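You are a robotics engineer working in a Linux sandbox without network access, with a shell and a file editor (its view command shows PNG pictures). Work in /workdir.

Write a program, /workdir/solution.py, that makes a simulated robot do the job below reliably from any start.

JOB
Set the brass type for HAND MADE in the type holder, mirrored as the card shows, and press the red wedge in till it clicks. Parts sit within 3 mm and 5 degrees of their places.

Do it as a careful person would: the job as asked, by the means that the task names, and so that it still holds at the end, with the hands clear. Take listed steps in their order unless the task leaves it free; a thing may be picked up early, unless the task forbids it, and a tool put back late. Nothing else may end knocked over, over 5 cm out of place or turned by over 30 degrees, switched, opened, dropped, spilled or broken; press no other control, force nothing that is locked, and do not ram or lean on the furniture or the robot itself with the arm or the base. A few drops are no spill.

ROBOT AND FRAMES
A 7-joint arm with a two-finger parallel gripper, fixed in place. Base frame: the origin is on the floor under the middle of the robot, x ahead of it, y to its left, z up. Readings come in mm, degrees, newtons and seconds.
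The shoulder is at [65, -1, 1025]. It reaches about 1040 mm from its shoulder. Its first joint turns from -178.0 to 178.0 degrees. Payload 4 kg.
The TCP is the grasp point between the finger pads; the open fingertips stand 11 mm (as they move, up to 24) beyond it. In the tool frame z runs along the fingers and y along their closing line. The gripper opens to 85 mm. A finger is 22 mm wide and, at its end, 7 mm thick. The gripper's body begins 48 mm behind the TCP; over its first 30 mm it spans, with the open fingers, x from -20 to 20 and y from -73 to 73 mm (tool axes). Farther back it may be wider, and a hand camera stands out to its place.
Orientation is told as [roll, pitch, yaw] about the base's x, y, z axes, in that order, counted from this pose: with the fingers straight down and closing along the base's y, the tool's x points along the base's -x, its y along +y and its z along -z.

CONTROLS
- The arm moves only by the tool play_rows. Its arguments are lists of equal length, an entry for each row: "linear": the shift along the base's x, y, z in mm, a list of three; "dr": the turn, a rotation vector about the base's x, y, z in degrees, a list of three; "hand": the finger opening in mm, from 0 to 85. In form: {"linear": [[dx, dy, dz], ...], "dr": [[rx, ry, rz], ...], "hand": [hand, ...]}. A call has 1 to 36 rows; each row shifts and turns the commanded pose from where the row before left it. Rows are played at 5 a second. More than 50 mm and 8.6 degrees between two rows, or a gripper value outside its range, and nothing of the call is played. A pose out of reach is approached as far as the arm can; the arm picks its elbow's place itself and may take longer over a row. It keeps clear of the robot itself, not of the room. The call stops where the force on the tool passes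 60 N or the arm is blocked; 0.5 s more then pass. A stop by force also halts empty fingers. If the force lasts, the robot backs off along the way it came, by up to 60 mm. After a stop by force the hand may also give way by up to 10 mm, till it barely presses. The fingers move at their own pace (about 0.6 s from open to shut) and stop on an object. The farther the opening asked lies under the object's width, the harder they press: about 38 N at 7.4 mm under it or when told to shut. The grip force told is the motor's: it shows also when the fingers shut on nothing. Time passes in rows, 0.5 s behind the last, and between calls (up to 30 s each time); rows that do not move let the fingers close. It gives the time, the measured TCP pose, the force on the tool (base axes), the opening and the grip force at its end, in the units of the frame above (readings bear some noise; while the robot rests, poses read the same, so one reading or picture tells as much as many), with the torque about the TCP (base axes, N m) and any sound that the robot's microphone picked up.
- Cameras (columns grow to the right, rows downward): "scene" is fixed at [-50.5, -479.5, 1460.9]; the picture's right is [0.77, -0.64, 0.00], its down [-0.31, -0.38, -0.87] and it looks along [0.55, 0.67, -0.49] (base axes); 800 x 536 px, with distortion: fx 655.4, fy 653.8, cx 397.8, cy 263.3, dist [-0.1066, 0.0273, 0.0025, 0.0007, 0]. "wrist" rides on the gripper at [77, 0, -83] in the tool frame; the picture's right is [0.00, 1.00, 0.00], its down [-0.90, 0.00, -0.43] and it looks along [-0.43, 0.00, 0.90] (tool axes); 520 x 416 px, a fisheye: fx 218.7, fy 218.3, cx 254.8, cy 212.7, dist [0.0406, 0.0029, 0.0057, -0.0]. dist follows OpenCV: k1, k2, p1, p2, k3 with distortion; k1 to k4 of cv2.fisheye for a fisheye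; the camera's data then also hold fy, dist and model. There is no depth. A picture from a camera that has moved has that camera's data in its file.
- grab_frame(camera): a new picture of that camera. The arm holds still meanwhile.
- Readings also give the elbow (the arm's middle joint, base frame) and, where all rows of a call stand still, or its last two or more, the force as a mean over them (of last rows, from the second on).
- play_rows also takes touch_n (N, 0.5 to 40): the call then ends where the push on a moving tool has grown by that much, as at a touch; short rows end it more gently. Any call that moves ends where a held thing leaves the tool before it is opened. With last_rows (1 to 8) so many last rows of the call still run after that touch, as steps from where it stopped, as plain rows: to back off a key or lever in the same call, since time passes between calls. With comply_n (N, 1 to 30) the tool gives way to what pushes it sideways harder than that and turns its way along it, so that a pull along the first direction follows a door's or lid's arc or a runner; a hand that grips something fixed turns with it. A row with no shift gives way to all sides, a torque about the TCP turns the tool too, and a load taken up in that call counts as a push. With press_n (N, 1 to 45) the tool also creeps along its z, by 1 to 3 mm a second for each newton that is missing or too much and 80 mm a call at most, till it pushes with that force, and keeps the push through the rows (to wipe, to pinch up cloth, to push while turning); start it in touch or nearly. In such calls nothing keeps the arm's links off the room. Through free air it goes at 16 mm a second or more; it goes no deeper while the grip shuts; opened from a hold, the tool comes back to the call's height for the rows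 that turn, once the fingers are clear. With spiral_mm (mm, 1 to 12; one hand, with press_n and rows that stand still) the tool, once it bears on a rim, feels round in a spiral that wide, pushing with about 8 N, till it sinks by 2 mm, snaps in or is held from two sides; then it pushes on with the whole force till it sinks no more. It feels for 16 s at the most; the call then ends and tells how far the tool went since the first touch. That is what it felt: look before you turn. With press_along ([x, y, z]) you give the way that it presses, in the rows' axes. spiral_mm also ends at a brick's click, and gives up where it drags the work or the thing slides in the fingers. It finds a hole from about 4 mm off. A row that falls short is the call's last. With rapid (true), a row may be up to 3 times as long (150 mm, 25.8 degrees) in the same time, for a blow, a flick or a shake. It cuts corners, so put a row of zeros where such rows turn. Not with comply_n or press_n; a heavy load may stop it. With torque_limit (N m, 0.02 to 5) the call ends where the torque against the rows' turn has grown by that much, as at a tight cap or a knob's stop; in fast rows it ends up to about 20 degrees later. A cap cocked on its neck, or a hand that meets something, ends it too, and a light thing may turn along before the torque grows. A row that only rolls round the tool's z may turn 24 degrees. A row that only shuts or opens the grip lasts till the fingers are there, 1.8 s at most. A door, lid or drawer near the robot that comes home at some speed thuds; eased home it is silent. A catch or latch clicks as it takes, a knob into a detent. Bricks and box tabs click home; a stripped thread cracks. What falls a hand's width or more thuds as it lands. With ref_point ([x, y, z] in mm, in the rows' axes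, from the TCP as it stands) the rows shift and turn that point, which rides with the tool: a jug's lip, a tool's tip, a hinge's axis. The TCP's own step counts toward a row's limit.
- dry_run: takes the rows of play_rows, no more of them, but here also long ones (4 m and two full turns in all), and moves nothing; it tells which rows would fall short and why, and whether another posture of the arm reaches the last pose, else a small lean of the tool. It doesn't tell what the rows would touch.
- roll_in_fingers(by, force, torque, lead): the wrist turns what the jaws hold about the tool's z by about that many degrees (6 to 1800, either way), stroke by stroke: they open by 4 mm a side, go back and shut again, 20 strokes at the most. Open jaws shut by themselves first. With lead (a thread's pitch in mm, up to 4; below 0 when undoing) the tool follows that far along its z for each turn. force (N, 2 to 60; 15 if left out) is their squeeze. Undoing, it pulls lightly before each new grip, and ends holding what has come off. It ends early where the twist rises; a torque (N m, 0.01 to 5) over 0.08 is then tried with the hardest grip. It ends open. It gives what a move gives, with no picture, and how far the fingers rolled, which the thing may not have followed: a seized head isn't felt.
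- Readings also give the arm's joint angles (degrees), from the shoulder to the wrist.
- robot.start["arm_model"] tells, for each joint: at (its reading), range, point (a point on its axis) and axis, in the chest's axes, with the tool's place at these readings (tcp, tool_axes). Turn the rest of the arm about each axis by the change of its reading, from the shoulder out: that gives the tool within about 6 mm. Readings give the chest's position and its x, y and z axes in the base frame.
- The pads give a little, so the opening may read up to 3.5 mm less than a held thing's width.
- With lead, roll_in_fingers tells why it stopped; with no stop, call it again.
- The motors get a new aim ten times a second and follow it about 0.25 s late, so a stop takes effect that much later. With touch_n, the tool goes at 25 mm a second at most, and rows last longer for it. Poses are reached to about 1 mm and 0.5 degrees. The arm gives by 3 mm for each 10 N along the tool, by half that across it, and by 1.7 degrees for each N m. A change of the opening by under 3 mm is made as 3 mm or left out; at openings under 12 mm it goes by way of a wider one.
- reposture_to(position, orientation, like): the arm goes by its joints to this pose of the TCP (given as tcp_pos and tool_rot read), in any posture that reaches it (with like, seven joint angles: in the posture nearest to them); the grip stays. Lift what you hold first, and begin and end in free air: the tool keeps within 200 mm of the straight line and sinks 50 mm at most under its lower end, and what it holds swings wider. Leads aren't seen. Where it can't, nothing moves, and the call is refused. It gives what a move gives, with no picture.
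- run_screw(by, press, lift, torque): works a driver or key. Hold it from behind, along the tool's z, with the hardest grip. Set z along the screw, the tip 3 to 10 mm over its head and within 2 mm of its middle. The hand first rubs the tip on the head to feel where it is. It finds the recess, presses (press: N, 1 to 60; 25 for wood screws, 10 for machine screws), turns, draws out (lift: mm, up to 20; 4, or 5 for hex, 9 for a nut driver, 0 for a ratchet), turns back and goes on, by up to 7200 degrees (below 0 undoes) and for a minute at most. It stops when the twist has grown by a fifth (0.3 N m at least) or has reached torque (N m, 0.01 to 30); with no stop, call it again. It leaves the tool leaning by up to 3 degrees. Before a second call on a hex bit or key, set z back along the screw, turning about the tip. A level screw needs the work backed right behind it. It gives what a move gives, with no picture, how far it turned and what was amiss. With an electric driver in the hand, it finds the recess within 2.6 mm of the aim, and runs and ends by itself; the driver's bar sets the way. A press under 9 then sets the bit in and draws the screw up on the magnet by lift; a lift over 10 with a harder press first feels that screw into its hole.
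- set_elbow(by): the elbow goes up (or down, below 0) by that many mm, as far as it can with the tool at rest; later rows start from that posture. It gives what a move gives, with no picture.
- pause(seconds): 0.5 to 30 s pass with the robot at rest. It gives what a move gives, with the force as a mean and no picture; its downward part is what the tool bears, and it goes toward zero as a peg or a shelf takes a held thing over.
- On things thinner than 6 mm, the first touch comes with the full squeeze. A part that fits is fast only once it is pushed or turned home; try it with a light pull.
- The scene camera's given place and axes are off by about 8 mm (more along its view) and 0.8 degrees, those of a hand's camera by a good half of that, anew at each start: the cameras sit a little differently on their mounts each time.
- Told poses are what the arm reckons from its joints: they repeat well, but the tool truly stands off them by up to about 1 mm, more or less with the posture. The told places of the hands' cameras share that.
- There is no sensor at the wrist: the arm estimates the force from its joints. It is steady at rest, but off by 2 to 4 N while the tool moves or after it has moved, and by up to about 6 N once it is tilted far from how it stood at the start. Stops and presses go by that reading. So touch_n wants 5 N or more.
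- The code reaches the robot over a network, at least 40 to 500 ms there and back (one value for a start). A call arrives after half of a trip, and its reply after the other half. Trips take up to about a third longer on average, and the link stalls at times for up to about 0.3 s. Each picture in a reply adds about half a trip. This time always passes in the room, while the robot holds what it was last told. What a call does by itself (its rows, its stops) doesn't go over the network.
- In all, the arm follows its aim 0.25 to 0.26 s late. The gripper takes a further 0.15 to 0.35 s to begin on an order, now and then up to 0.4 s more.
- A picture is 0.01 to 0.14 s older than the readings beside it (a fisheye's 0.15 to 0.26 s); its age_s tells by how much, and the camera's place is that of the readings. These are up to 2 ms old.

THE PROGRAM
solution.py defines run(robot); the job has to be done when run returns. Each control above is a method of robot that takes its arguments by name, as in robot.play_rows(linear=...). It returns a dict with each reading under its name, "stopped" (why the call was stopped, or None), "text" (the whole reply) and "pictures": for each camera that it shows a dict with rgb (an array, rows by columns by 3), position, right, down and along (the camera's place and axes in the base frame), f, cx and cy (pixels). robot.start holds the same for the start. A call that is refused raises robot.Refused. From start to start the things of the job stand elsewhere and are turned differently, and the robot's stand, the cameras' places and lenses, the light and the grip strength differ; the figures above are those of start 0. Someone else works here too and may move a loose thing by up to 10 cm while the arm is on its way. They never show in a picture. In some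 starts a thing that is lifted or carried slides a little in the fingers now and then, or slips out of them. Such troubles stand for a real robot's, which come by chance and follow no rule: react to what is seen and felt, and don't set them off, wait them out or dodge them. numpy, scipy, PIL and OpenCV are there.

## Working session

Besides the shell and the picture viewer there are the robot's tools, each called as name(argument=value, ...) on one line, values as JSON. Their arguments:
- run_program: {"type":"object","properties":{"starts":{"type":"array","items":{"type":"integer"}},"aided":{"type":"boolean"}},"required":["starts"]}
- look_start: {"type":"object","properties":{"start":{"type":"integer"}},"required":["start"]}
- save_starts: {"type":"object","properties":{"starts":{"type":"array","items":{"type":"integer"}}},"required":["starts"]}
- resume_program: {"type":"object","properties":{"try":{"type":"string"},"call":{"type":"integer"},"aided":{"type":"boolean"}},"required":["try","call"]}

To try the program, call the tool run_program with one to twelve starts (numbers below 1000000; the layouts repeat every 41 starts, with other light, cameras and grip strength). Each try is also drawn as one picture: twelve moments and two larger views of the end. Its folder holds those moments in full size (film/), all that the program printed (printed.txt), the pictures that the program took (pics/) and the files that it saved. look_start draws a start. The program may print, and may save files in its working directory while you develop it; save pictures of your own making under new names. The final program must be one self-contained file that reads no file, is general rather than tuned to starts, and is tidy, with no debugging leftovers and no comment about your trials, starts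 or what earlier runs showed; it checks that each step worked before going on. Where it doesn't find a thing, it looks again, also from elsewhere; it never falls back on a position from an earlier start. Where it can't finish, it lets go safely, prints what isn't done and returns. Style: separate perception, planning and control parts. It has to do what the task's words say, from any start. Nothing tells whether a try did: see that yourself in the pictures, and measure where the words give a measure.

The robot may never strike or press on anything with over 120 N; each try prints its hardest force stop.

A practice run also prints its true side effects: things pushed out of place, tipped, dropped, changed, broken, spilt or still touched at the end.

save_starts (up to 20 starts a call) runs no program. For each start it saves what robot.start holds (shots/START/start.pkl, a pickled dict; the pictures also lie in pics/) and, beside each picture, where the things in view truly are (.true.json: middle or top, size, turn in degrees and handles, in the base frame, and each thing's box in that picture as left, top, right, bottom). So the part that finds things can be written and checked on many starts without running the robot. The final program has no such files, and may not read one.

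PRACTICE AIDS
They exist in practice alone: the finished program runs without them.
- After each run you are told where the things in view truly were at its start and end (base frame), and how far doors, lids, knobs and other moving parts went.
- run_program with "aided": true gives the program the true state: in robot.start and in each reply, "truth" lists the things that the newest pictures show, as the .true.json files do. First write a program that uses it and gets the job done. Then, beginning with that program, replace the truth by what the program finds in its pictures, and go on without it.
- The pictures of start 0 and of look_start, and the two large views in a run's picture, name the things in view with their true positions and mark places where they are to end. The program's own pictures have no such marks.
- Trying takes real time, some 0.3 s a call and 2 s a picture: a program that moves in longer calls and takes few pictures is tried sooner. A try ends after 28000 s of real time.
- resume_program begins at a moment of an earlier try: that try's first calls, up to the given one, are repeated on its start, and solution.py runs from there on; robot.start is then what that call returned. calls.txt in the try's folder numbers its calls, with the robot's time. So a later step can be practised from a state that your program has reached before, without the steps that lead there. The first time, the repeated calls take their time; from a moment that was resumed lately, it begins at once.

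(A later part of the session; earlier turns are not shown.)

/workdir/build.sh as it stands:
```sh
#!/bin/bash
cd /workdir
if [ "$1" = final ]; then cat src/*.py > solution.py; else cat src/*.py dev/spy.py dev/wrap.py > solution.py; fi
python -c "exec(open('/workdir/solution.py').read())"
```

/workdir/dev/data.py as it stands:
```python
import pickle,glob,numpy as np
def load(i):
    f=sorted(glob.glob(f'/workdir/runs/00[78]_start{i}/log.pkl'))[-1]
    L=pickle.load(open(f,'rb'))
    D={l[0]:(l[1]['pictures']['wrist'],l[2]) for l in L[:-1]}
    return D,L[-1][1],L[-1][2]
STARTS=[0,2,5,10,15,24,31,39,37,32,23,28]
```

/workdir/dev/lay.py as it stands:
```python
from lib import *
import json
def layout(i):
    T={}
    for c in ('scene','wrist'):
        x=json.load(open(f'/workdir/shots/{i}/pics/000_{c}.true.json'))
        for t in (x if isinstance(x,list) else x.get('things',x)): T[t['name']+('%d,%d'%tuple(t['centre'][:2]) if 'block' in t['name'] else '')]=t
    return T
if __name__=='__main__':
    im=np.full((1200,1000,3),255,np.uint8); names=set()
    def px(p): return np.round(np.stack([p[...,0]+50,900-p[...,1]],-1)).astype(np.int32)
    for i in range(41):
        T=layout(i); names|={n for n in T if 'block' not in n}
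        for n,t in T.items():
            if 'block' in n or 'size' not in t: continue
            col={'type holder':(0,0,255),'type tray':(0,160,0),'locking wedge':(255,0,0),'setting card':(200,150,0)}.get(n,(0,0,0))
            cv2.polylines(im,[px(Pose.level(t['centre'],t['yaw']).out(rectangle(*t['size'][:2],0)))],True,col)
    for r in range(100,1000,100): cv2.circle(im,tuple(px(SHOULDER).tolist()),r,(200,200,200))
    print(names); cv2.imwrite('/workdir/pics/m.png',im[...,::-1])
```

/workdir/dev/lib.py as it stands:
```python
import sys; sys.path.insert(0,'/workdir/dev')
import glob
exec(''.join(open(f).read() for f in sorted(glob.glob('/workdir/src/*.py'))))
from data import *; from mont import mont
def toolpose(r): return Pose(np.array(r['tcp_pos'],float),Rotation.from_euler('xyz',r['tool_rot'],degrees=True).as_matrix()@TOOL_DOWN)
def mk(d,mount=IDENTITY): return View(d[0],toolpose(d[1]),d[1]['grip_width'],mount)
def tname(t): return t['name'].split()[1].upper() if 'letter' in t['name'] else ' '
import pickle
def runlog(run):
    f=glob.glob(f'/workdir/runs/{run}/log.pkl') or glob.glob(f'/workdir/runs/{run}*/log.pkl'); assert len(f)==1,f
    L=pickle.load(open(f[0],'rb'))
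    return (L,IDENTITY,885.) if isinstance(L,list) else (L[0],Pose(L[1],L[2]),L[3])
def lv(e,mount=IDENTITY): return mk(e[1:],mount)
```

```bash
cd /workdir && sed -n 1,330p src/b_view.py
```

```text
# ============================================================================
# Perception
# ============================================================================

class View:
    """A wrist picture with the camera's pose and the hand's state when it was taken."""

    def __init__(self, picture, tool, opening, mount=IDENTITY):
        axes = np.array([picture["right"], picture["down"], picture["along"]], float).T
        self.told = Pose(np.array(picture["position"], float), Rotation.from_matrix(axes).as_matrix())
        self.seat(mount)
        self.tool, self.opening = tool, opening
        self.focal = np.array([picture["f"], picture.get("fy", picture["f"])], float)
        self.centre = np.array([picture["cx"], picture["cy"]], float)
        self.dist = np.array(picture["dist"], float)[:4]
        self.rgb = np.asarray(picture["rgb"], np.float32)
        self.level = float(np.median(self.rgb[:len(self.rgb) // 2]))
        self.grey = self.rgb[..., :2].mean(-1) / self.level
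        red, green, blue = np.log(cv2.GaussianBlur(self.rgb, (0, 0), 0.7) + 0.04 * self.level + 1).transpose(2, 0, 1)
        self.warmth = red - blue            # high on wood and brass, low on steel and tray
        self.gold = 2 * green - red - blue  # high on brass, far below zero on red

    def seat(self, mount):
        """Corrects the told pose of the camera by how it truly sits on the hand."""
        self.camera = self.told @ mount

    def pixels(self, points, camera=None):
        q = (camera or self.camera).into(points)
        r = np.hypot(q[..., 0], q[..., 1]) + 1e-9
        angle = np.arctan2(r, q[..., 2])
        bent = angle * np.polyval([*self.dist[::-1], 1.0], angle ** 2)
        return q[..., :2] * (bent / r)[..., None] * self.focal + self.centre

    def hit(self, pixel, z):
        """Where the ray of a pixel meets the height z."""
        m = (np.asarray(pixel, float) - self.centre) / self.focal
        bent = angle = np.hypot(*m) + 1e-9
        for _ in range(8):
            angle = bent / np.polyval([*self.dist[::-1], 1.0], angle ** 2)
        ray = self.camera.R @ [*(m / bent * np.sin(angle)), np.cos(angle)]
        return self.camera.p + ray * (z - self.camera.p[2]) / ray[2]

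    def sees(self, points):
        """Which points are inside the picture and not behind the gripper."""
        uv = self.pixels(points)
        rows, cols = self.grey.shape
        ok = ((uv > 2) & (uv < [cols - 3, rows - 3])).all(-1)
        ok &= np.linalg.norm(uv - self.centre, axis=-1) < 0.48 * cols
        eye, target = self.tool.into(self.camera.p), self.tool.into(points)
        for face in (FINGER_WIDTH / 2 + 2, -FINGER_WIDTH / 2):
            share = (eye[0] - face) / np.maximum(eye[0] - target[..., 0], 1e-6)
            _, y, z = np.moveaxis(eye + (target - eye) * share[..., None], -1, 0)
            on_finger = (z < fingertip(self.opening) + 2) & (np.abs(y) > self.opening / 2 - 1)
            ok &= ~((share < 1) & (on_finger | (z < -20)))
        return ok

    def sample(self, image, points):
        """The values of one of this view's images at points in the room."""
        uv = self.pixels(points)
        where = [uv[..., 1], uv[..., 0]]
        if image.ndim == 2:
            return ndimage.map_coordinates(image, where, order=1, mode="nearest")
        return np.stack([ndimage.map_coordinates(c, where, order=1, mode="nearest")
                         for c in np.moveaxis(image, -1, 0)], -1)

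    def slant(self, points):
        """The angles from the vertical at which points are seen."""
        x, y, z = np.moveaxis(self.camera.p - points, -1, 0)
        return np.degrees(np.arctan2(np.hypot(x, y), z))


def showing(views, spot):
    """The views that show the whole of a part at a spot, and not too flatly."""
    return [view for view in views if view.slant(spot) < 48 and view.sees(spot + circle(16, 0, 8)).all()]


def standardised(values):
    values = values - values.mean(-1, keepdims=True)
    return values / (np.linalg.norm(values, axis=-1, keepdims=True) + 1e-9)


def peaks(score, least, spacing):
    """(row, column) of the local maxima over a least value, best first."""
    found = np.argwhere((score >= ndimage.maximum_filter(score, spacing)) & (score > least))
    return sorted(map(tuple, found), key=lambda rc: -score[rc])


def descend(misfit, steps, rounds=10):
    """Gauss-Newton from zero, with central differences of the given sizes."""
    steps = np.asarray(steps, float)
    x = np.zeros(len(steps))
    now = misfit(x)
    for _ in range(rounds):
        slopes = np.stack([(misfit(x + d) - misfit(x - d)) / 2 for d in np.diag(steps)], 1)
        move = -np.linalg.lstsq(slopes, now, rcond=1e-3)[0]
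        move /= max(1.0, np.abs(move).max() / 4)
        for share in (1.0, 0.4):
            then = misfit(x + share * move * steps)
            if then @ then < now @ now:
                break
        else:
            break
        x, now = x + share * move * steps, then
        if np.abs(share * move).max() < 0.08:
            break
    return x, float(now @ now)


# ---------------------------------------------------------------- drawing a part to compare it

@dataclass(frozen=True)
class Part:
    """A block or the wedge as it was seen; score is the share of the picture that it explains."""
    kind: str
    pose: Pose
    score: float = 1.0

    @property
    def height(self):
        return {WEDGE: KNOB_TOP, BLANK: BODY_HEIGHT}.get(self.kind, FACE_HEIGHT)

    @property
    def middle(self):
        return self.pose.out([0, 0, self.height / 2])

    @property
    def corners(self):
        return self.pose.out(np.vstack([rectangle(WIDTH[self.kind], DEPTH, z) for z in (0, self.height)]))

    @property
    def floor(self):
        return float(self.corners[:, 2].min())

    @property
    def upright(self):
        return self.pose.R[2, 2] > 0.9

    def moved_to(self, spot):
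        """The part as it is turned, resting with its middle over a spot."""
        return replace(self, pose=self.pose.shifted(spot - at_height(self.middle, self.floor)))


def rectangle(length, width, z):
    return np.array([[1, 1, 0], [-1, 1, 0], [-1, -1, 0], [1, -1, 0]]) * [length / 2, width / 2, 0] + z * UP


def circle(radius, z, corners=16):
    return np.array([radius * heading(360 * (k + 0.5) / corners) + z * UP for k in range(corners)])


def walls(lower, upper):
    return [np.array([lower[k - 1], lower[k], upper[k], upper[k - 1]]) for k in range(4)]


def stroke_outlines(letter):
    """The letter's face as convex pieces."""
    half = np.array([WIDTH[letter] / 2 - STROKE, (LETTER_HEIGHT - STROKE) / 2])
    pieces = []
    for stroke in GLYPHS[letter]:
        corners = np.column_stack([np.array(stroke) * half, np.zeros(len(stroke))])
        for a, b in zip(corners, corners[1:]):
            square = np.abs(b - a)[:2].min() < 1e-6
            pen = rectangle(STROKE, STROKE, FACE_HEIGHT) if square else circle(0.52 * STROKE, FACE_HEIGHT, 8)
            pieces.append(np.vstack([a + pen, b + pen]))
    return pieces


class Shape:
    """A part as patches of one colour each: a convex body, and a crown (letter or knob) on it."""

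    def __init__(self, kind):
        width = WIDTH[kind]
        self.height = FOOT_TOP if kind == WEDGE else BODY_HEIGHT
        top, bottom = rectangle(width, DEPTH, self.height), rectangle(width, DEPTH, 0)
        self.crown, self.face = [], []
        if kind == WEDGE:
            waist, bottom = rectangle(width, DEPTH, TAPER_TOP), rectangle(width - 4, DEPTH - 2, 0)
            self.body = walls(bottom, waist) + walls(waist, top) + [bottom[::-1], top]
            self.crown = [[np.vstack([circle(NECK_RADIUS, FOOT_TOP), circle(NECK_RADIUS, NECK_TOP)])],
                          [np.vstack([circle(KNOB_RADIUS, NECK_TOP), circle(KNOB_RADIUS, KNOB_TOP - 0.4)])]]
            self.face = [circle(KNOB_RADIUS - 0.8, KNOB_TOP)]
        else:
            self.body = walls(bottom, top) + [bottom[::-1], top]
            if kind != BLANK:
                self.body.append(rectangle(width - 1.0, DEPTH - 1.0, BODY_HEIGHT))
                self.face = stroke_outlines(kind)
                self.crown = [[np.vstack([piece, piece - (FACE_HEIGHT - BODY_HEIGHT) * UP]) for piece in self.face]]
        self.normals = [np.cross(face[1] - face[0], face[2] - face[1]) for face in self.body]

    def patches(self, eye):
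        """Lists of convex pieces, in the order in which to paint them for an eye in the part's frame."""
        body = [[face] if (eye - face[0]) @ normal > 0 else [] for face, normal in zip(self.body, self.normals)]
        if eye[2] > self.height:
            return body + self.crown + [self.face if self.face and eye[2] > self.face[0][0, 2] else []]
        return [[]] + self.crown[::-1] + body


shape_of = lru_cache(None)(Shape)


class Window:
    """The piece of a picture around a part, against which drawings of parts are compared."""
    FINE = 5

    def __init__(self, view, outline, margin):
        """outline: the points that the window holds; margin: pixels around them."""
        self.view = view
        uv = view.pixels(outline)
        limit = np.array(view.grey.shape[::-1])
        self.corner = np.clip(np.floor(uv.min(0) - margin - 4).astype(int), 0, limit - 8)
        self.size = np.clip(np.ceil(uv.max(0) + margin + 5).astype(int), self.corner + 8, limit) - self.corner
        inside = self.shrunk(self.painted([[outline]], IDENTITY) > 0) > 0.5
        self.mask = ndimage.distance_transform_edt(~inside) <= margin
        (left, top), (width, height) = self.corner, self.size
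        colours = view.rgb[top:top + height, left:left + width][self.mask] / view.level
        self.colours = colours @ np.array([[0.4, 0.4, 0.2], [0.8, 0.0, -0.8], [-0.5, 1.0, -0.5]]).T
        self.colours -= self.colours.mean(0)
        self.colours /= np.linalg.norm(self.colours) + 1e-9
        self.ramps = (np.argwhere(self.mask) - self.size[::-1] / 2) / self.size.max()

    def painted(self, patches, pose):
        labels = np.zeros(self.size[::-1] * self.FINE, np.uint8)
        pieces = [(label, piece) for label, patch in enumerate(patches, 1) for piece in patch]
        uv = self.view.pixels(pose.out(np.vstack([piece for _, piece in pieces])))
        uv = np.round(((uv - self.corner + 0.5) * self.FINE - 0.5) * 16).astype(np.int32)
        at = 0
        for label, piece in pieces:
            cv2.fillConvexPoly(labels, cv2.convexHull(uv[at:at + len(piece)]), label, cv2.LINE_8, 4)
            at += len(piece)
        return labels

    def shrunk(self, fine):
        return cv2.resize(fine.view(np.uint8) * np.uint8(255), tuple(self.size), interpolation=cv2.INTER_AREA) / 255.0

    def misfit(self, part, blur):
        """What is left of the picture when each patch gets the colour that suits it best."""
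        patches = shape_of(part.kind).patches(part.pose.into(self.view.camera.p))
        labels = self.painted(patches, part.pose)
        used = [0] + [k for k, patch in enumerate(patches, 1) if patch]
        cover = np.stack([cv2.GaussianBlur(self.shrunk(labels == k), (0, 0), blur)[self.mask] for k in used], 1)
        basis = np.column_stack([cover, cover[:, :1] * self.ramps])
        colours = np.linalg.solve(basis.T @ basis + 0.3 * np.eye(basis.shape[1]), basis.T @ self.colours)
        return (basis @ colours - self.colours).ravel()


def misfit_in(windows, part, blur=0.9):
    return np.concatenate([window.misfit(part, blur) for window in windows]) / np.sqrt(len(windows))


def fit_in(windows, part, rounds=10, rise=False):
    """The part, shifted and turned on what it rests on to match the pictures; their blur is fitted along."""
    own = Pose(part.pose.p - part.middle, part.pose.R)

    def moved(x):
        return replace(part, pose=Pose.level(part.middle + [x[0], x[1], x[4] if rise else 0.0], x[2]) @ own)

    def misfit(x):
        return misfit_in(windows, moved(x), 0.9 * np.exp(np.clip(x[3], -1, 0.8)))

    x, left = descend(misfit, [0.3, 0.3, 2.0, 0.15] + [0.6] * rise, rounds)
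    return replace(moved(x), score=1 - left)


def refine(views, part, rise=False):
    """A part's pose, fitted from a guess that is within about 2 mm; with rise, its height too."""
    for _ in range(3):
        before, part = part, fit_in([Window(view, part.corners, 3) for view in views], part, rise=rise)
        if np.linalg.norm(before.middle - part.middle) < 0.7:
            break
    return part


def best_of(views, guesses, keep=3):
    """The guess that explains most of the pictures around them all, fitted."""
    windows = [Window(view, np.vstack([guess.corners for guess in guesses]), 2) for view in views]
    guesses = sorted(guesses, key=lambda guess: np.sum(misfit_in(windows, guess) ** 2))
    return refine(views, max((fit_in(windows, guess, 4) for guess in guesses[:keep]), key=lambda part: part.score))


# ---------------------------------------------------------------- reading letters

GLYPH_STEP, GLYPH_REACH = 0.75, 15


@lru_cache(None)
def glyph_bank():
    """Every letter at every tenth degree, seen square on: names, zero-mean shades and masks."""
    size, fine = 2 * GLYPH_REACH + 1, 4
    axis = span(GLYPH_REACH * GLYPH_STEP, GLYPH_STEP)
    points = grid(axis, axis).reshape(-1, 3)
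    names, shades, masks = [], [], []
    for letter in GLYPHS:
        pieces = stroke_outlines(letter)
        for yaw in range(0, 180 if letter in TWO_WAY else 360, 10):
            image = np.zeros((size * fine,) * 2, np.float32)
            for piece in pieces:
                xy = (piece @ turn("z", yaw).T)[:, :2] / GLYPH_STEP * fine + (size * fine - 1) / 2
                cv2.fillConvexPoly(image, cv2.convexHull(np.round(xy).astype(np.int32)), 1.0)
            image = cv2.GaussianBlur(cv2.resize(image, (size, size), interpolation=cv2.INTER_AREA), (0, 0), 1.0)
            mask = (np.abs(points @ turn("z", yaw))[:, :2] <= [WIDTH[letter] / 2 - 1.0, LETTER_HEIGHT / 2 + 0.3]).all(1)
            shade = np.zeros(size * size)
            shade[mask] = standardised(image.ravel()[mask])
            names.append((letter, yaw))
            shades.append(shade)
            masks.append(mask)
    return names, np.array(shades, np.float32), np.array(masks, np.float32)


def letter_guesses(view, face, radius, letters=GLYPHS):
    """Blocks whose letters may be near the middle of a face (a pose with z out of it), best first."""
    names, shades, masks = glyph_bank()
    chosen = [k for k, (letter, _) in enumerate(names) if letter in letters]
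    shades, masks = shades[chosen], masks[chosen]
    axis = span(radius + GLYPH_REACH * GLYPH_STEP, GLYPH_STEP)
    image = view.sample(view.grey, face.out(grid(axis, axis)))
    windows = np.lib.stride_tricks.sliding_window_view(image, (2 * GLYPH_REACH + 1,) * 2)
    shifts = len(windows)
    windows = windows.reshape(shifts * shifts, -1)
    count = masks.sum(1)
    spread = windows ** 2 @ masks.T - (windows @ masks.T) ** 2 / count
    scores = windows @ shades.T / np.sqrt(np.maximum(spread, 0) + count * (0.1 * image.mean()) ** 2)
    guesses = []
    for k in np.argsort(-scores.max(0))[:60]:
        letter, yaw = names[chosen[k]]
        period = 180 if letter in TWO_WAY else 360
        if all(letter != other or abs(wrap(yaw - known, period)) > 35 for other, known, _ in guesses):
            row, col = divmod(int(scores[:, k].argmax()), shifts)
            pose = face @ Pose.level([axis[col + GLYPH_REACH], axis[row + GLYPH_REACH], -FACE_HEIGHT], yaw)
```

```bash
cd /workdir && sed -n 330,630p src/b_view.py; cat dev/plan.py dev/spy.py dev/wrap.py
```

```text
            pose = face @ Pose.level([axis[col + GLYPH_REACH], axis[row + GLYPH_REACH], -FACE_HEIGHT], yaw)
            guesses.append((letter, yaw, Part(letter, pose, float(scores[:, k].max()))))
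    return [part for _, _, part in guesses]


def read_block(views, spot):
    """The upright block that stands near a spot."""
    view = min(views, key=lambda view: view.slant(spot))
    return best_of(views, upright_guesses(view, spot))


def upright_guesses(view, spot):
    letters = letter_guesses(view, Pose.level(spot + FACE_HEIGHT * UP, 0), 8.0)[:8]
    middle = colour_middle([view], spot + BODY_HEIGHT / 2 * UP, brass)
    blanks = [Part(BLANK, Pose.level(at_height(middle, spot[2]), yaw)) for yaw in range(0, 180, 30)]
    return [guess for guess in letters if guess.score > 0.4] + blanks


def read_stray_block(views, spot, kind):
    """The block near a spot: any one if it stands, else one of the given kind, on any face."""
    spot = at_height(colour_middle(views, spot + 8 * UP, brass), spot[2])
    faces = [turn("y", 90), turn("y", -90), turn("x", 90), turn("x", -90), turn("x", 180)]
    fallen = [Part(kind, Pose(spot, turn("z", yaw) @ face)).moved_to(spot) for face in faces for yaw in range(0, 360, 20)]
    return best_of(views, [read_block(views, spot), best_of(views, fallen, 10)])


def read_wedge(views, spot):
    """The wedge whose knob shows near a spot: lying, standing or on its head."""
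    guesses = []
    for tilt, yaws in ((90, range(0, 360, 15)), (0, range(0, 90, 15)), (180, range(0, 90, 15))):
        wedge = Part(WEDGE, Pose(spot, turn("y", tilt))).moved_to(spot)
        knob = wedge.pose.out([0, 0, (NECK_TOP + KNOB_TOP) / 2])
        seen = colour_middle(views, at_height(spot, knob[2]), red)
        guesses += [replace(wedge, pose=Pose.level(seen, yaw) @ wedge.pose.shifted(-knob)) for yaw in yaws]
    return best_of(views, guesses, 6)


def read_row(views, holder):
    """The blocks that stand in the slot as the text wants them, from the handle's end on."""
    row, edge = [], SLOT_LENGTH / 2
    for kind in TEXT:
        place = holder @ Pose.level([edge - WIDTH[kind] / 2, 0, -SLOT_DEPTH], 0)
        view = min(views, key=lambda view: view.slant(place.p))
        found = part_in_slot(view, place, kind)
        if found is None:
            break
        row.append(found)
        edge = holder.into(found.pose.p)[0] - WIDTH[kind] / 2
    return row


def part_in_slot(view, place, kind):
    if kind == WEDGE:
        return wedge_in_slot(view, place)
    return blank_in_slot(view, place) if kind == BLANK else letter_in_slot(view, place, kind)


def wedge_in_slot(view, place):
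    """The wedge, if its knob shows over its place."""
    knob = colour_middle([view], place.out([0, 0, KNOB_TOP - 2]), red, 8.0)
    redness = view.sample(red(view), knob + circle(4, 0)).min() - np.median(view.sample(red(view), knob + circle(18, 0)))
    return Part(WEDGE, Pose(at_height(knob, place.p[2]), place.R)) if redness > 0.25 and apart(knob, place.p) < 3.5 else None


def letter_in_slot(view, place, letter):
    """That letter, the right way round, at its place or a little farther along the slot."""
    best = letter_guesses(view, place @ Pose.level([-2, 0, FACE_HEIGHT], 0), 4.5)[0]
    x, y, _ = place.into(best.pose.p)
    turned = wrap(best.pose.yaw - place.yaw, 180 if letter in TWO_WAY else 360)
    if best.kind == letter and best.score > 0.55 and abs(y) < 2.0 and abs(turned) < 15:
        return Part(letter, place @ Pose.level([x, 0, 0], 0), best.score)
    return None


def blank_in_slot(view, place):
    """The blank, if plain brass fills its place."""
    top = place.out(grid(span(2.5, 0.5), span(6.5, 0.5), BODY_HEIGHT))
    rails = place.out(grid(span(2.5, 0.5), [-19, -17, 17, 19], SLOT_DEPTH))
    colour = view.sample(brass(view), top).mean(1) - view.sample(brass(view), rails).mean()
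    grey = view.sample(view.grey, top)
    return Part(BLANK, place) if colour.min() > 0.3 and grey.std() < 0.2 * grey.mean() else None


# ---------------------------------------------------------------- spots of colour

def brass(view):
    return view.gold + 0.4 * np.minimum(view.warmth, 1.5)


def red(view):
    return -view.gold


def colour_middle(views, near, colour, radius=16.0):
    """The middle of the patch of a colour that shows near a point, at its height."""
    axis = span(radius + 14, 1.0)
    points = grid(axis, axis) + near
    image = np.mean([view.sample(colour(view), points) for view in views], 0)
    image = cv2.GaussianBlur(image - np.median(image), (0, 0), 1.0)
    core = np.where(np.hypot(*np.meshgrid(axis, axis)) <= radius, cv2.GaussianBlur(image, (0, 0), 4), -np.inf)
    peak = np.unravel_index(core.argmax(), core.shape)
    patch = (image > 0.5 * core[peak]) & (np.linalg.norm(points - points[peak], axis=-1) < 17)
    return points[patch].mean(0) if patch.any() else near


def colour_spots(view, z, colour, slant=50.0):
    """Places at height z where something of a part's size shows in a colour, clearest first."""
    step, reach = 2.0, (view.camera.p[2] - z) * np.tan(np.radians(slant))
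    axis = span(reach + 24, step)
    points = grid(axis, axis) + at_height(view.camera.p, z)
    smooth = cv2.GaussianBlur(view.sample(colour(view), points), (0, 0), 3.5 / step)
    ring = [ndimage.shift(smooth, heading(a)[:2] * 24 / step, order=0, mode="nearest") for a in range(0, 360, 30)]
    usable = view.sees(points) & (np.hypot(*np.meshgrid(axis, axis)) < reach)
    contrast = np.where(usable, smooth - np.sort(ring, 0)[-4], 0)
    return [points[rc] for rc in peaks(contrast, 0.2, 13)]


# ---------------------------------------------------------------- the bench, the tray and the holder

class Chart:
    """The bench from above, pieced together from several views as if all lay at the height z."""
    STEP = 3.0

    def __init__(self, views, z):
        self.axis = span(540, self.STEP)
        self.origin = at_height(np.mean([view.camera.p for view in views], 0), z)
        self.points = grid(self.axis, self.axis) + self.origin
        total, sums = 0.0, 0.0
        for view in views:
            ray = view.camera.p - self.points
            weight = view.sees(self.points) * np.maximum(ray[..., 2] / np.linalg.norm(ray, axis=-1) - 0.5, 0) ** 3
            sums, total = sums + weight * view.sample(view.warmth, self.points), total + weight
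        warmth = sums / (total + 1e-12)
        self.warmth = np.where(total > 0, warmth, np.median(warmth[total > 0]))

    def at(self, image, points):
        col, row, _ = np.moveaxis((points - self.origin - self.axis[0]) / self.STEP, -1, 0)
        return ndimage.map_coordinates(image, [row, col], order=1, mode="nearest")

    def plates(self, length, width):
        """Rectangles of a size that are colder in colour than the wood around them, likeliest first."""
        axis = span(np.hypot(length, width) / 2 + 12, self.STEP)
        image = np.minimum(self.warmth, np.percentile(self.warmth, 80)).astype(np.float32)
        yaws, scores = range(0, 180, 3), []
        for yaw in yaws:
            x, y, _ = np.moveaxis(np.abs(grid(axis, axis) @ turn("z", yaw)), -1, 0)
            kernel = 0.0
            for along, outside in ((x - length / 2, y - width / 2), (y - width / 2, x - length / 2)):
                band = np.where((along < 0) & (np.abs(outside) < 13), np.clip(outside / 3, -1, 1), 0)
                kernel = kernel + sum(side / np.abs(side).sum() for side in (band.clip(0), band.clip(None, 0)))
            scores.append(cv2.filter2D(image, -1, kernel.astype(np.float32)) / 2)
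        best, which = np.max(scores, 0), np.argmax(scores, 0)
        return [Pose.level(self.points[rc], yaws[which[rc]]) for rc in peaks(best, 0.12, 31)[:5]]


class Ground:
    """What surrounds the tray and the holder: bare wood, and clutter such as the card and the machines' mat."""

    def __init__(self, chart, tray, holder):
        ring = np.vstack([rectangle(TRAY_LENGTH + 40, width, 0) for width in range(0, int(TRAY_WIDTH), 20)])
        self.chart = chart
        self.tint = ndimage.uniform_filter(chart.warmth, 3) - np.median(chart.at(chart.warmth, tray.out(ring)))
        clutter = (self.tint < -0.22) & (np.linalg.norm((chart.points - SHOULDER)[..., :2], axis=-1) > 380)
        for pose, size in ((tray, [TRAY_LENGTH, TRAY_WIDTH]), (holder, [HOLDER_LENGTH, HOLDER_WIDTH])):
            clutter &= (np.abs(pose.into(chart.points))[..., :2] > np.array(size) / 2 + 8).any(-1)
        clutter = ndimage.binary_opening(ndimage.binary_fill_holes(clutter), iterations=7)
        self.free = chart.STEP * (ndimage.distance_transform_edt(~clutter) - ndimage.distance_transform_edt(clutter))

    def woody(self, points):
        return np.abs(self.chart.at(self.tint, points)) < 0.2

    def from_clutter(self, points):
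        """The level distance of points from the clutter; below 0 over it."""
        return self.chart.at(self.free, points)


def on_tray(tray, point):
    return bool((np.abs(tray.into(point))[:2] < [TRAY_LENGTH / 2, TRAY_WIDTH / 2]).all())


def toward_handle(view, holder):
    """The holder's pose, turned so that its x points at the dark handle."""
    def darkness(pose):
        along = np.arange(HANDLE_END - 70, HANDLE_END - 15, 5.0)
        beside = view.sample(view.grey, pose.out(grid(along, [-24, 24], -HOLDER_HEIGHT / 2))).max(0)
        on = view.sample(view.grey, pose.out(grid(along, span(6, 2), -HOLDER_HEIGHT / 2)))
        return np.min(1 - np.median(on, 0) / beside)

    return max((holder, holder @ Pose.level(np.zeros(3), 180)), key=darkness)


def holder_edges(view, holder, reach):
    """Where pieces of the holder's top edge stand against the bench: (point, normal, offset) in its frame."""
    rails = view.sample(view.rgb, holder.out(grid(span(70, 5), [-17, 17])))
    cold = np.median(rails.reshape(-1, 3), 0) + 1
    signal = (view.rgb[..., 0] - view.rgb[..., 2] * cold[0] / cold[2]) / view.level
    eye, offsets, found = holder.into(view.camera.p), span(reach + 2, 0.25), []
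    for normal in map(heading, (0, 90, 180, 270)):
        end = abs(normal[0]) > 0.5
        half = (HOLDER_LENGTH if end else HOLDER_WIDTH) / 2
        if eye @ normal > half:
            continue
        for along in ((-16, 16) if end else span(80, 16)):
            point = normal * half + np.cross(UP, normal) * along
            strip = holder.out(point + grid(offsets, span(5.5, 0.5)) @ turn("z", bearing(normal)).T)
            if not view.sees(strip).all():
                continue
            slope = ndimage.gaussian_filter1d(view.sample(signal, strip).mean(0), 3.0, order=1)
            top = 8 + int(slope[8:-8].argmax())
            weight = np.clip(slope[top - 6:top + 7] - slope[top] / 2, 0, None)
            if slope[top] > 0.004:
                found.append((point, normal, offsets[top - 6:top + 7] @ weight / weight.sum()))
    return found


def fit_holder(view, holder, reach=7.0):
    """The holder's exact pose, from a view from over it and a guess within reach; None if it isn't there."""
    for reach in (reach, 3.0, 2.0):
        edges = holder_edges(view, holder, reach)
        if len(edges) < 8:
            return None
        point, normal, offset = map(np.array, zip(*edges))
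        terms = np.column_stack([normal[:, :2], np.cross(point, normal)[:, 2] * np.pi / 180, np.ones(len(edges))])
        x = least_squares(lambda x: np.append(terms @ x - offset, 0.02 * x), np.zeros(4), loss="soft_l1", f_scale=0.3).x
        holder = holder @ Pose.level([x[0], x[1], 0], x[2])
    agree = normal[np.abs(terms @ x - offset) < 0.7]
    sides, ends = min(np.sum(agree[:, 1] > 0.5), np.sum(agree[:, 1] < -0.5)), np.sum(np.abs(agree[:, 0]) > 0.5)
    return holder if sides >= 3 and ends >= 2 and len(agree) > 0.7 * len(edges) and abs(x[3]) < 1.5 else None


def bench_height(views):
    """The bench's height to about a centimetre, from where the views of the things on it agree best."""
    def detail(image):
        return cv2.GaussianBlur(image, (0, 0), 2) - cv2.GaussianBlur(image, (0, 0), 10)

    images = [np.dstack([np.clip(detail(brass(view)) - 0.08, 0, 0.3), np.tanh(detail(view.warmth) / 0.15)]) for view in views]
    angles = [azimuth(view.camera.p) for view in views]
    rays = np.array([heading(angle) for angle in np.arange(min(angles) - 12, max(angles) + 12, 0.6)])
    ring = rays * np.arange(330.0, 800.0, 6.0)[:, None, None]

    def agreement(z):
        points = ring + at_height(SHOULDER, z)
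        samples = np.array([view.sample(image, points) * (view.sees(points) & (view.slant(points) < 56))[..., None]
                            for view, image in zip(views, images)])
        return np.sum((samples.sum(0) ** 2).sum((0, 1)) / ((samples ** 2).sum((0, 1, 2)) + 1e-9))

    return float(max(views[0].camera.p[2] - np.geomspace(200, 460, 56), key=agreement)) - BODY_HEIGHT / 2


def letter_sightings(views, tray):
    """(view index, letter index, pixel) for the letters on the tray that at least three views show."""
    letters = []
    for v, view in enumerate(views):
        for spot in colour_spots(view, tray.p[2] + 11, brass, 40.0):
            if not on_tray(tray, spot) or not showing([view], spot):
                continue
            block = read_block([view], at_height(spot, tray.p[2]))
            if block.kind == BLANK or block.score < 0.6:
                continue
            face = block.pose.out([0, 0, FACE_HEIGHT])
            same = [seen for kind, place, seen in letters if kind == block.kind and apart(place, face) < 25]
            if not same:
                same = [[]]
                letters.append((block.kind, face, same[0]))
            same[0].append((v, view.pixels(face)))
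    often = [seen for _, _, seen in letters if len(seen) >= 3]
    return [(v, k, pixel) for k, seen in enumerate(often) for v, pixel in seen]


def calibrate_mount(views, sightings, face_z, z_known=False):
    """The camera's true seat on the hand, from letters that were seen from several sides.

    sightings are (view index, letter index, pixel). Returns the correction of the told camera
    pose, the letters' height and each sighting's remaining error in pixels. A shift along the
    tool can hardly be told from a change of that height, unless a touch has made it known.
    """
    which, letter, pixel = (np.array(column) for column in zip(*sightings))
    places = np.array([np.median([views[v].hit(uv, face_z)[:2] for v, uv in zip(which[letter == k], pixel[letter == k])], 0)
                       for k in range(letter.max() + 1)])

    def mount_of(x):
        return Pose(x[:3], Rotation.from_rotvec(x[3:6], degrees=True).as_matrix())

    def errors(x):
        points = np.column_stack([places + x[7:].reshape(-1, 2), np.full(len(places), face_z + x[6])])
        mount, out = mount_of(x), np.zeros(pixel.shape)
        for v, view in enumerate(views):
            rows = which == v
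            out[rows] = view.pixels(points[letter[rows]], view.told @ mount) - pixel[rows]
        return out

    def misfit(x):
        return np.concatenate([errors(x).ravel(), 0.15 * x[:3], [20.0 * z_known * x[6]]])

    x = least_squares(misfit, np.zeros(7 + places.size)).x
    x = least_squares(misfit, x, loss="cauchy", f_scale=0.8).x
    return mount_of(x), face_z + x[6], np.linalg.norm(errors(x), axis=1)
from lib import *
from lay import layout
import time
LOCAL=[]
T0=layout(0); tr=T0['type tray']; P0=Pose.level(at_height(tr['centre'],890),tr['yaw'])
for n,t in T0.items():
    if 'block' in n: LOCAL.append((tname(t),P0.inverse()@Pose.level(at_height(t['centre'],890),t['yaw'])))
assert len(LOCAL)==12
class FakeGround:
    def __init__(s,card): s.card=card
    def woody(s,p): return s.from_clutter(p)>5
    def from_clutter(s,p):
        q=s.card.into(p); a=np.abs(q[...,0])-180; b=-52-q[...,1]
        return np.minimum(np.where((a>0)&(b>0),np.hypot(a,b),np.maximum(a,b)),45-q[...,1])
def scene_of(i):
    T=layout(i); h=T['type holder']; H=Pose.level(at_height(np.array(h['centre'])-53.5*heading(h['yaw']),921),h['yaw'])
    t=[t for n,t in T.items() if n.startswith('letter h')][0]
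    tray=Pose.level(at_height(t['centre'],890),t['yaw'])@[p for k,p in LOCAL if k=='H'][0].inverse()
    c=T.get('setting card'); yaw=-45 if azimuth(tray.p)>55 else -90
    card=Pose.level(c['centre'],c['yaw']) if c else Pose.level(H.p+135*heading(yaw+90)+30*heading(yaw),yaw)
    while FakeGround(card).from_clutter(tray.out(rectangle(250,200,0))).min()<0: card=card.shifted(5*heading(yaw+90))
    loose=[Part(k,tray@p) for k,p in LOCAL]
    w=T.get('locking wedge'); sc=Scene(885.,FakeGround(card),tray,H,[],loose)
    if w: sc.loose.append(Part(WEDGE,Pose(np.zeros(3),turn('z',w['yaw'])@turn('y',90))).moved_to(at_height(w['centre'],885)))
    return sc
def solve(sc,kind,rng,verbose=False):
    for n in range(1,8):
        t=time.time(); r=next(moves_for(sc,kind),None); TIMES.append(time.time()-t)
        if r is None: return None
        part,move=r; sc.forget(part)
        if verbose: print('  ',kind,part.middle.round(),'->',None if move.goal is None else move.goal.p.round(),'pitch',round(np.degrees(np.arcsin(move.pick.R[2,0]))),'wt',round(wrist_turn(move.pick)),round(wrist_turn(move.drop(sc))))
        if move.goal is None: sc.row.append(Part(kind,snug_place(sc,kind))); return n
        q=replace(move.part,pose=move.goal); sc.used_spots.append((kind,q.middle)); own=Pose(q.pose.p-q.middle,q.pose.R)
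        sc.loose.append(replace(q,pose=Pose.level(q.middle+[*rng.normal(0,1,2),0],rng.normal(0,1.5))@own))
    return 99
TIMES=[]
def fall(sc,kind,rng):
    part=next(moves_for(sc,kind))[0]; sc.forget(part)
    faces=[turn("y", 90), turn("y", -90), turn("x", 90), turn("x", -90), turn("x", 180),np.eye(3)]
    for _ in range(999):
        p=part.middle+(snug_place(sc,kind).p-part.middle)*rng.random()+rng.normal(0,20,3)
        q=Part(kind,Pose(p,turn('z',rng.uniform(0,360))@faces[rng.integers(6)])).moved_to(sc.spot_under(p))
        if sc.over_holder(p):
            q=q.moved_to(at_height(p,921 if not any(apart(p,o.middle)<17 for o in sc.row) else 934)); break
        if room(q.corners,sc,None).min()>1 and room(q.middle[None],sc,None).min()>10 and abs(sc.over_tray(p))>12: break
    sc.loose=[o for o in sc.loose if o.kind!=kind or rng.random()<0]+[q]; return q
if __name__=='__main__':
    rng=np.random.default_rng(1)
    if sys.argv[1]=='plain':
        for i in map(int,sys.argv[2:] or range(41)):
            sc=scene_of(i); print(i,[solve(sc,k,rng,len(sys.argv)>2) for k in list(TEXT)+[WEDGE]],flush=True)
    else:
        for seed in range(int(sys.argv[2]),int(sys.argv[3])):
            rng=np.random.default_rng(seed); sc=scene_of(seed%41); n=rng.integers(10); K=list(TEXT)+[WEDGE]
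            for k in K[:n]:
                p=min((p for p in sc.loose if p.kind==k),key=lambda p:apart(p.middle,SHOULDER)); sc.forget(p); sc.row.append(Part(k,snug_place(sc,k)))
            try: q=fall(sc,K[n],rng)
            except (StopIteration,TypeError): print(seed,'nofirst'); continue
            gap=room(q.corners,sc,q).min(); r=solve(sc,K[n],rng,len(sys.argv)>4)
            print(f'{seed}:{r}' if r and r<6 else f'\n{seed} FAIL {r} stage {n} {q.middle.round()} z{q.pose.R[:,2].round(1)} gap {gap:.0f}\n',end=' ',flush=True)
    print('times',np.percentile(TIMES,[50,90,100]).round(2))


import pickle, sys as _sys
LOG=[]; WAYS=[]; SEEN={}
class Spy:
    def __init__(s,r):
        s.r=r; s.start=r.start; s.Refused=r.Refused; s.last=r.start; s.now=None; s.up(r.start); s.tag=''; s.n=0; s.f=open('trace.txt','w')
    def up(s,x):
        if 'truth' in x: s.now=x['truth']; SEEN.update({t['name']:t for t in s.now})
    def __getattr__(s,n):
        def f(**k):
            fr=_sys._getframe(1); who=[]
            while fr and len(who)<5 and fr.f_code.co_name!='run': who.append(fr.f_code.co_name); fr=fr.f_back
            x=getattr(s.r,n)(**k); s.up(x); s.n+=1
            if n=='grab_frame':
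                LOG.append((f'c{s.n} '+(s.tag or '<'.join(who[1:3])),x['pictures']['wrist'],s.last,x.get('truth')))
                s.f.write(f'{s.n} picture {len(LOG)-1} {"<".join(who)}\n')
            else:
                if n=='play_rows': WAYS.append((s.n,s.last['tcp_pos'],s.last['tool_rot'],k['linear'],k['dr'],x['grip_width'],x['stopped']))
                if 'tcp_pos' in x: s.last=x
                o={a:b for a,b in k.items() if a not in('linear','dr','hand')}
                if 'linear' in k: o=f"n{len(k['linear'])} d{np.sum(k['linear'],0).round(1)} r{np.sum(k['dr'],0).round(0)} h{k['hand'][-1]:.0f} {o}"
                t='; '.join(l for l in x['text'].split('\n') if not l.startswith(('chest','elbow','truth','joints allow')))
                s.f.write(f'{s.n} {n} {"<".join(who[1:])} {o} | {t}\n')
            s.f.flush()
            return x
        return f


_T=Typesetter
def _truth(sp,p,kind=None):
    c=[t for t in (sp.now or []) if 'centre' in t and 'size' in t and (kind is None or kind in t['name'])]
    return min(c,key=lambda t:apart(t['centre'],p)) if c else None
def run(robot):
    import traceback
    sp=Spy(robot); job=Typesetter(sp); job.MOST_SETBACKS=5; g=globals(); D=sp.f
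    def dbg(*a): D.write('# '+' '.join(str(x) for x in a)+'\n'); D.flush()
    def fmt(p): return 'None' if p is None else f"{p.kind!r} {p.middle.round(1)} z{p.pose.R[:,2].round(1)} yaw{p.pose.yaw:.1f} fl{p.floor:.1f} s{p.score:.2f}"
    def hook(name,show,obj=None):
        f=getattr(obj,name) if obj else g[name]
        def w(*a,**k):
            r=f(*a,**k); dbg(name,show(r,*a,**k)); return r
        setattr(obj,name,w) if obj else g.__setitem__(name,w)
    hook('bench_height',lambda r,*a:round(r,1))
    hook('calibrate_mount',lambda r,*a,**k:(r[0].p.round(2),Rotation.from_matrix(r[0].R).as_rotvec(degrees=True).round(2),round(r[1],2),len(r[2]),np.percentile(r[2],[50,75,100]).round(2)))
    hook('fit_holder',lambda r,v,h,*a:None if r is None else (r.p.round(2),round(r.yaw,2),'moved',h.into(r.p).round(2)))
    hook('part_in_slot',lambda r,v,p,k:(k,None if r is None else (p.into(r.pose.p).round(1),round(r.score,2))))
    hook('touch_holder',lambda r,*a:(round(r,2),round(job.bench+r,2)),job)
    hook('inspect',lambda r,p,k:(p.round(),k,fmt(r)),job)
    hook('take_stock',lambda r,*a:(len(job.scene.row),'; '.join(fmt(p) for p in job.scene.loose)),job)
    hook('pick',lambda r,m,n:(fmt(r.part),'d',(r.part.middle-m.part.middle).round(1),'slot' if r.goal is None else r.goal.p.round(),'pitch',round(np.degrees(np.arcsin(r.pick.R[2,0]))),'w',job.arm.opening),job)
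    hook('feel',lambda r,*a:round(r,1),job.arm)
    import builtins
    def pr(*a): builtins.print(f'[c{sp.n}]',*a); dbg('PRINT',*a)
    g['print']=pr
    try:
        job.run()
    finally:
        pickle.dump((LOG,job.arm.mount.p,job.arm.mount.R,job.bench,WAYS,SEEN),open('log.pkl','wb'))
```

```bash
cd /workdir && ./build.sh && cat dev/lib.py && for s in 23 27 34 42 47 57 69 81 94 99; do python dev/plan.py fall $s $((s+1)) v; done
```

```text
import sys; sys.path.insert(0,'/workdir/dev')
import glob
exec(''.join(open(f).read() for f in sorted(glob.glob('/workdir/src/*.py'))))
from data import *; from mont import mont
def toolpose(r): return Pose(np.array(r['tcp_pos'],float),Rotation.from_euler('xyz',r['tool_rot'],degrees=True).as_matrix()@TOOL_DOWN)
def mk(d,mount=IDENTITY): return View(d[0],toolpose(d[1]),d[1]['grip_width'],mount)
def tname(t): return t['name'].split()[1].upper() if 'letter' in t['name'] else ' '
import pickle
def runlog(run):
    f=glob.glob(f'/workdir/runs/{run}/log.pkl') or glob.glob(f'/workdir/runs/{run}*/log.pkl'); assert len(f)==1,f
    L=pickle.load(open(f[0],'rb'))
    return (L,IDENTITY,885.) if isinstance(L,list) else (L[0],Pose(L[1],L[2]),L[3])
def lv(e,mount=IDENTITY): return mk(e[1:],mount)

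23 FAIL None stage 0 [517. 306. 896.] z[-0. -0. -1.] gap 5
 times [1.6 1.6 1.6]

27 FAIL None stage 0 [459. 401. 896.] z[-0. -0. -1.] gap 20
 times [1.42 1.42 1.42]

34 FAIL None stage 0 [639. 287. 892.] z[ 0.2 -1.   0. ] gap 3
 times [0.17 0.17 0.17]

42 FAIL None stage 0 [356. 380. 896.] z[-0. -0. -1.] gap 25
 times [1.74 1.74 1.74]

47 FAIL None stage 0 [464. 232. 896.] z[ 0.  0. -1.] gap 14
 times [1.67 1.67 1.67]

57 FAIL None stage 0 [315. 459. 896.] z[ 0. -0. -1.] gap 28
 times [1.08 1.08 1.08]

69 FAIL None stage 0 [465. 315. 930.] z[0.9 0.4 0. ] gap 0
 times [0.96 0.96 0.96]

81 FAIL None stage 0 [226. 414. 898.] z[-0.  1.  0.] gap 5
 times [0.99 0.99 0.99]

94 FAIL None stage 0 [503. -22. 928.] z[ 0.1 -1.   0. ] gap 0
 times [1.14 1.14 1.14]

99 FAIL None stage 9 [384. 277. 894.] z[ 0.4 -0.9  0. ] gap 9
 times [0.18 0.18 0.18]
```

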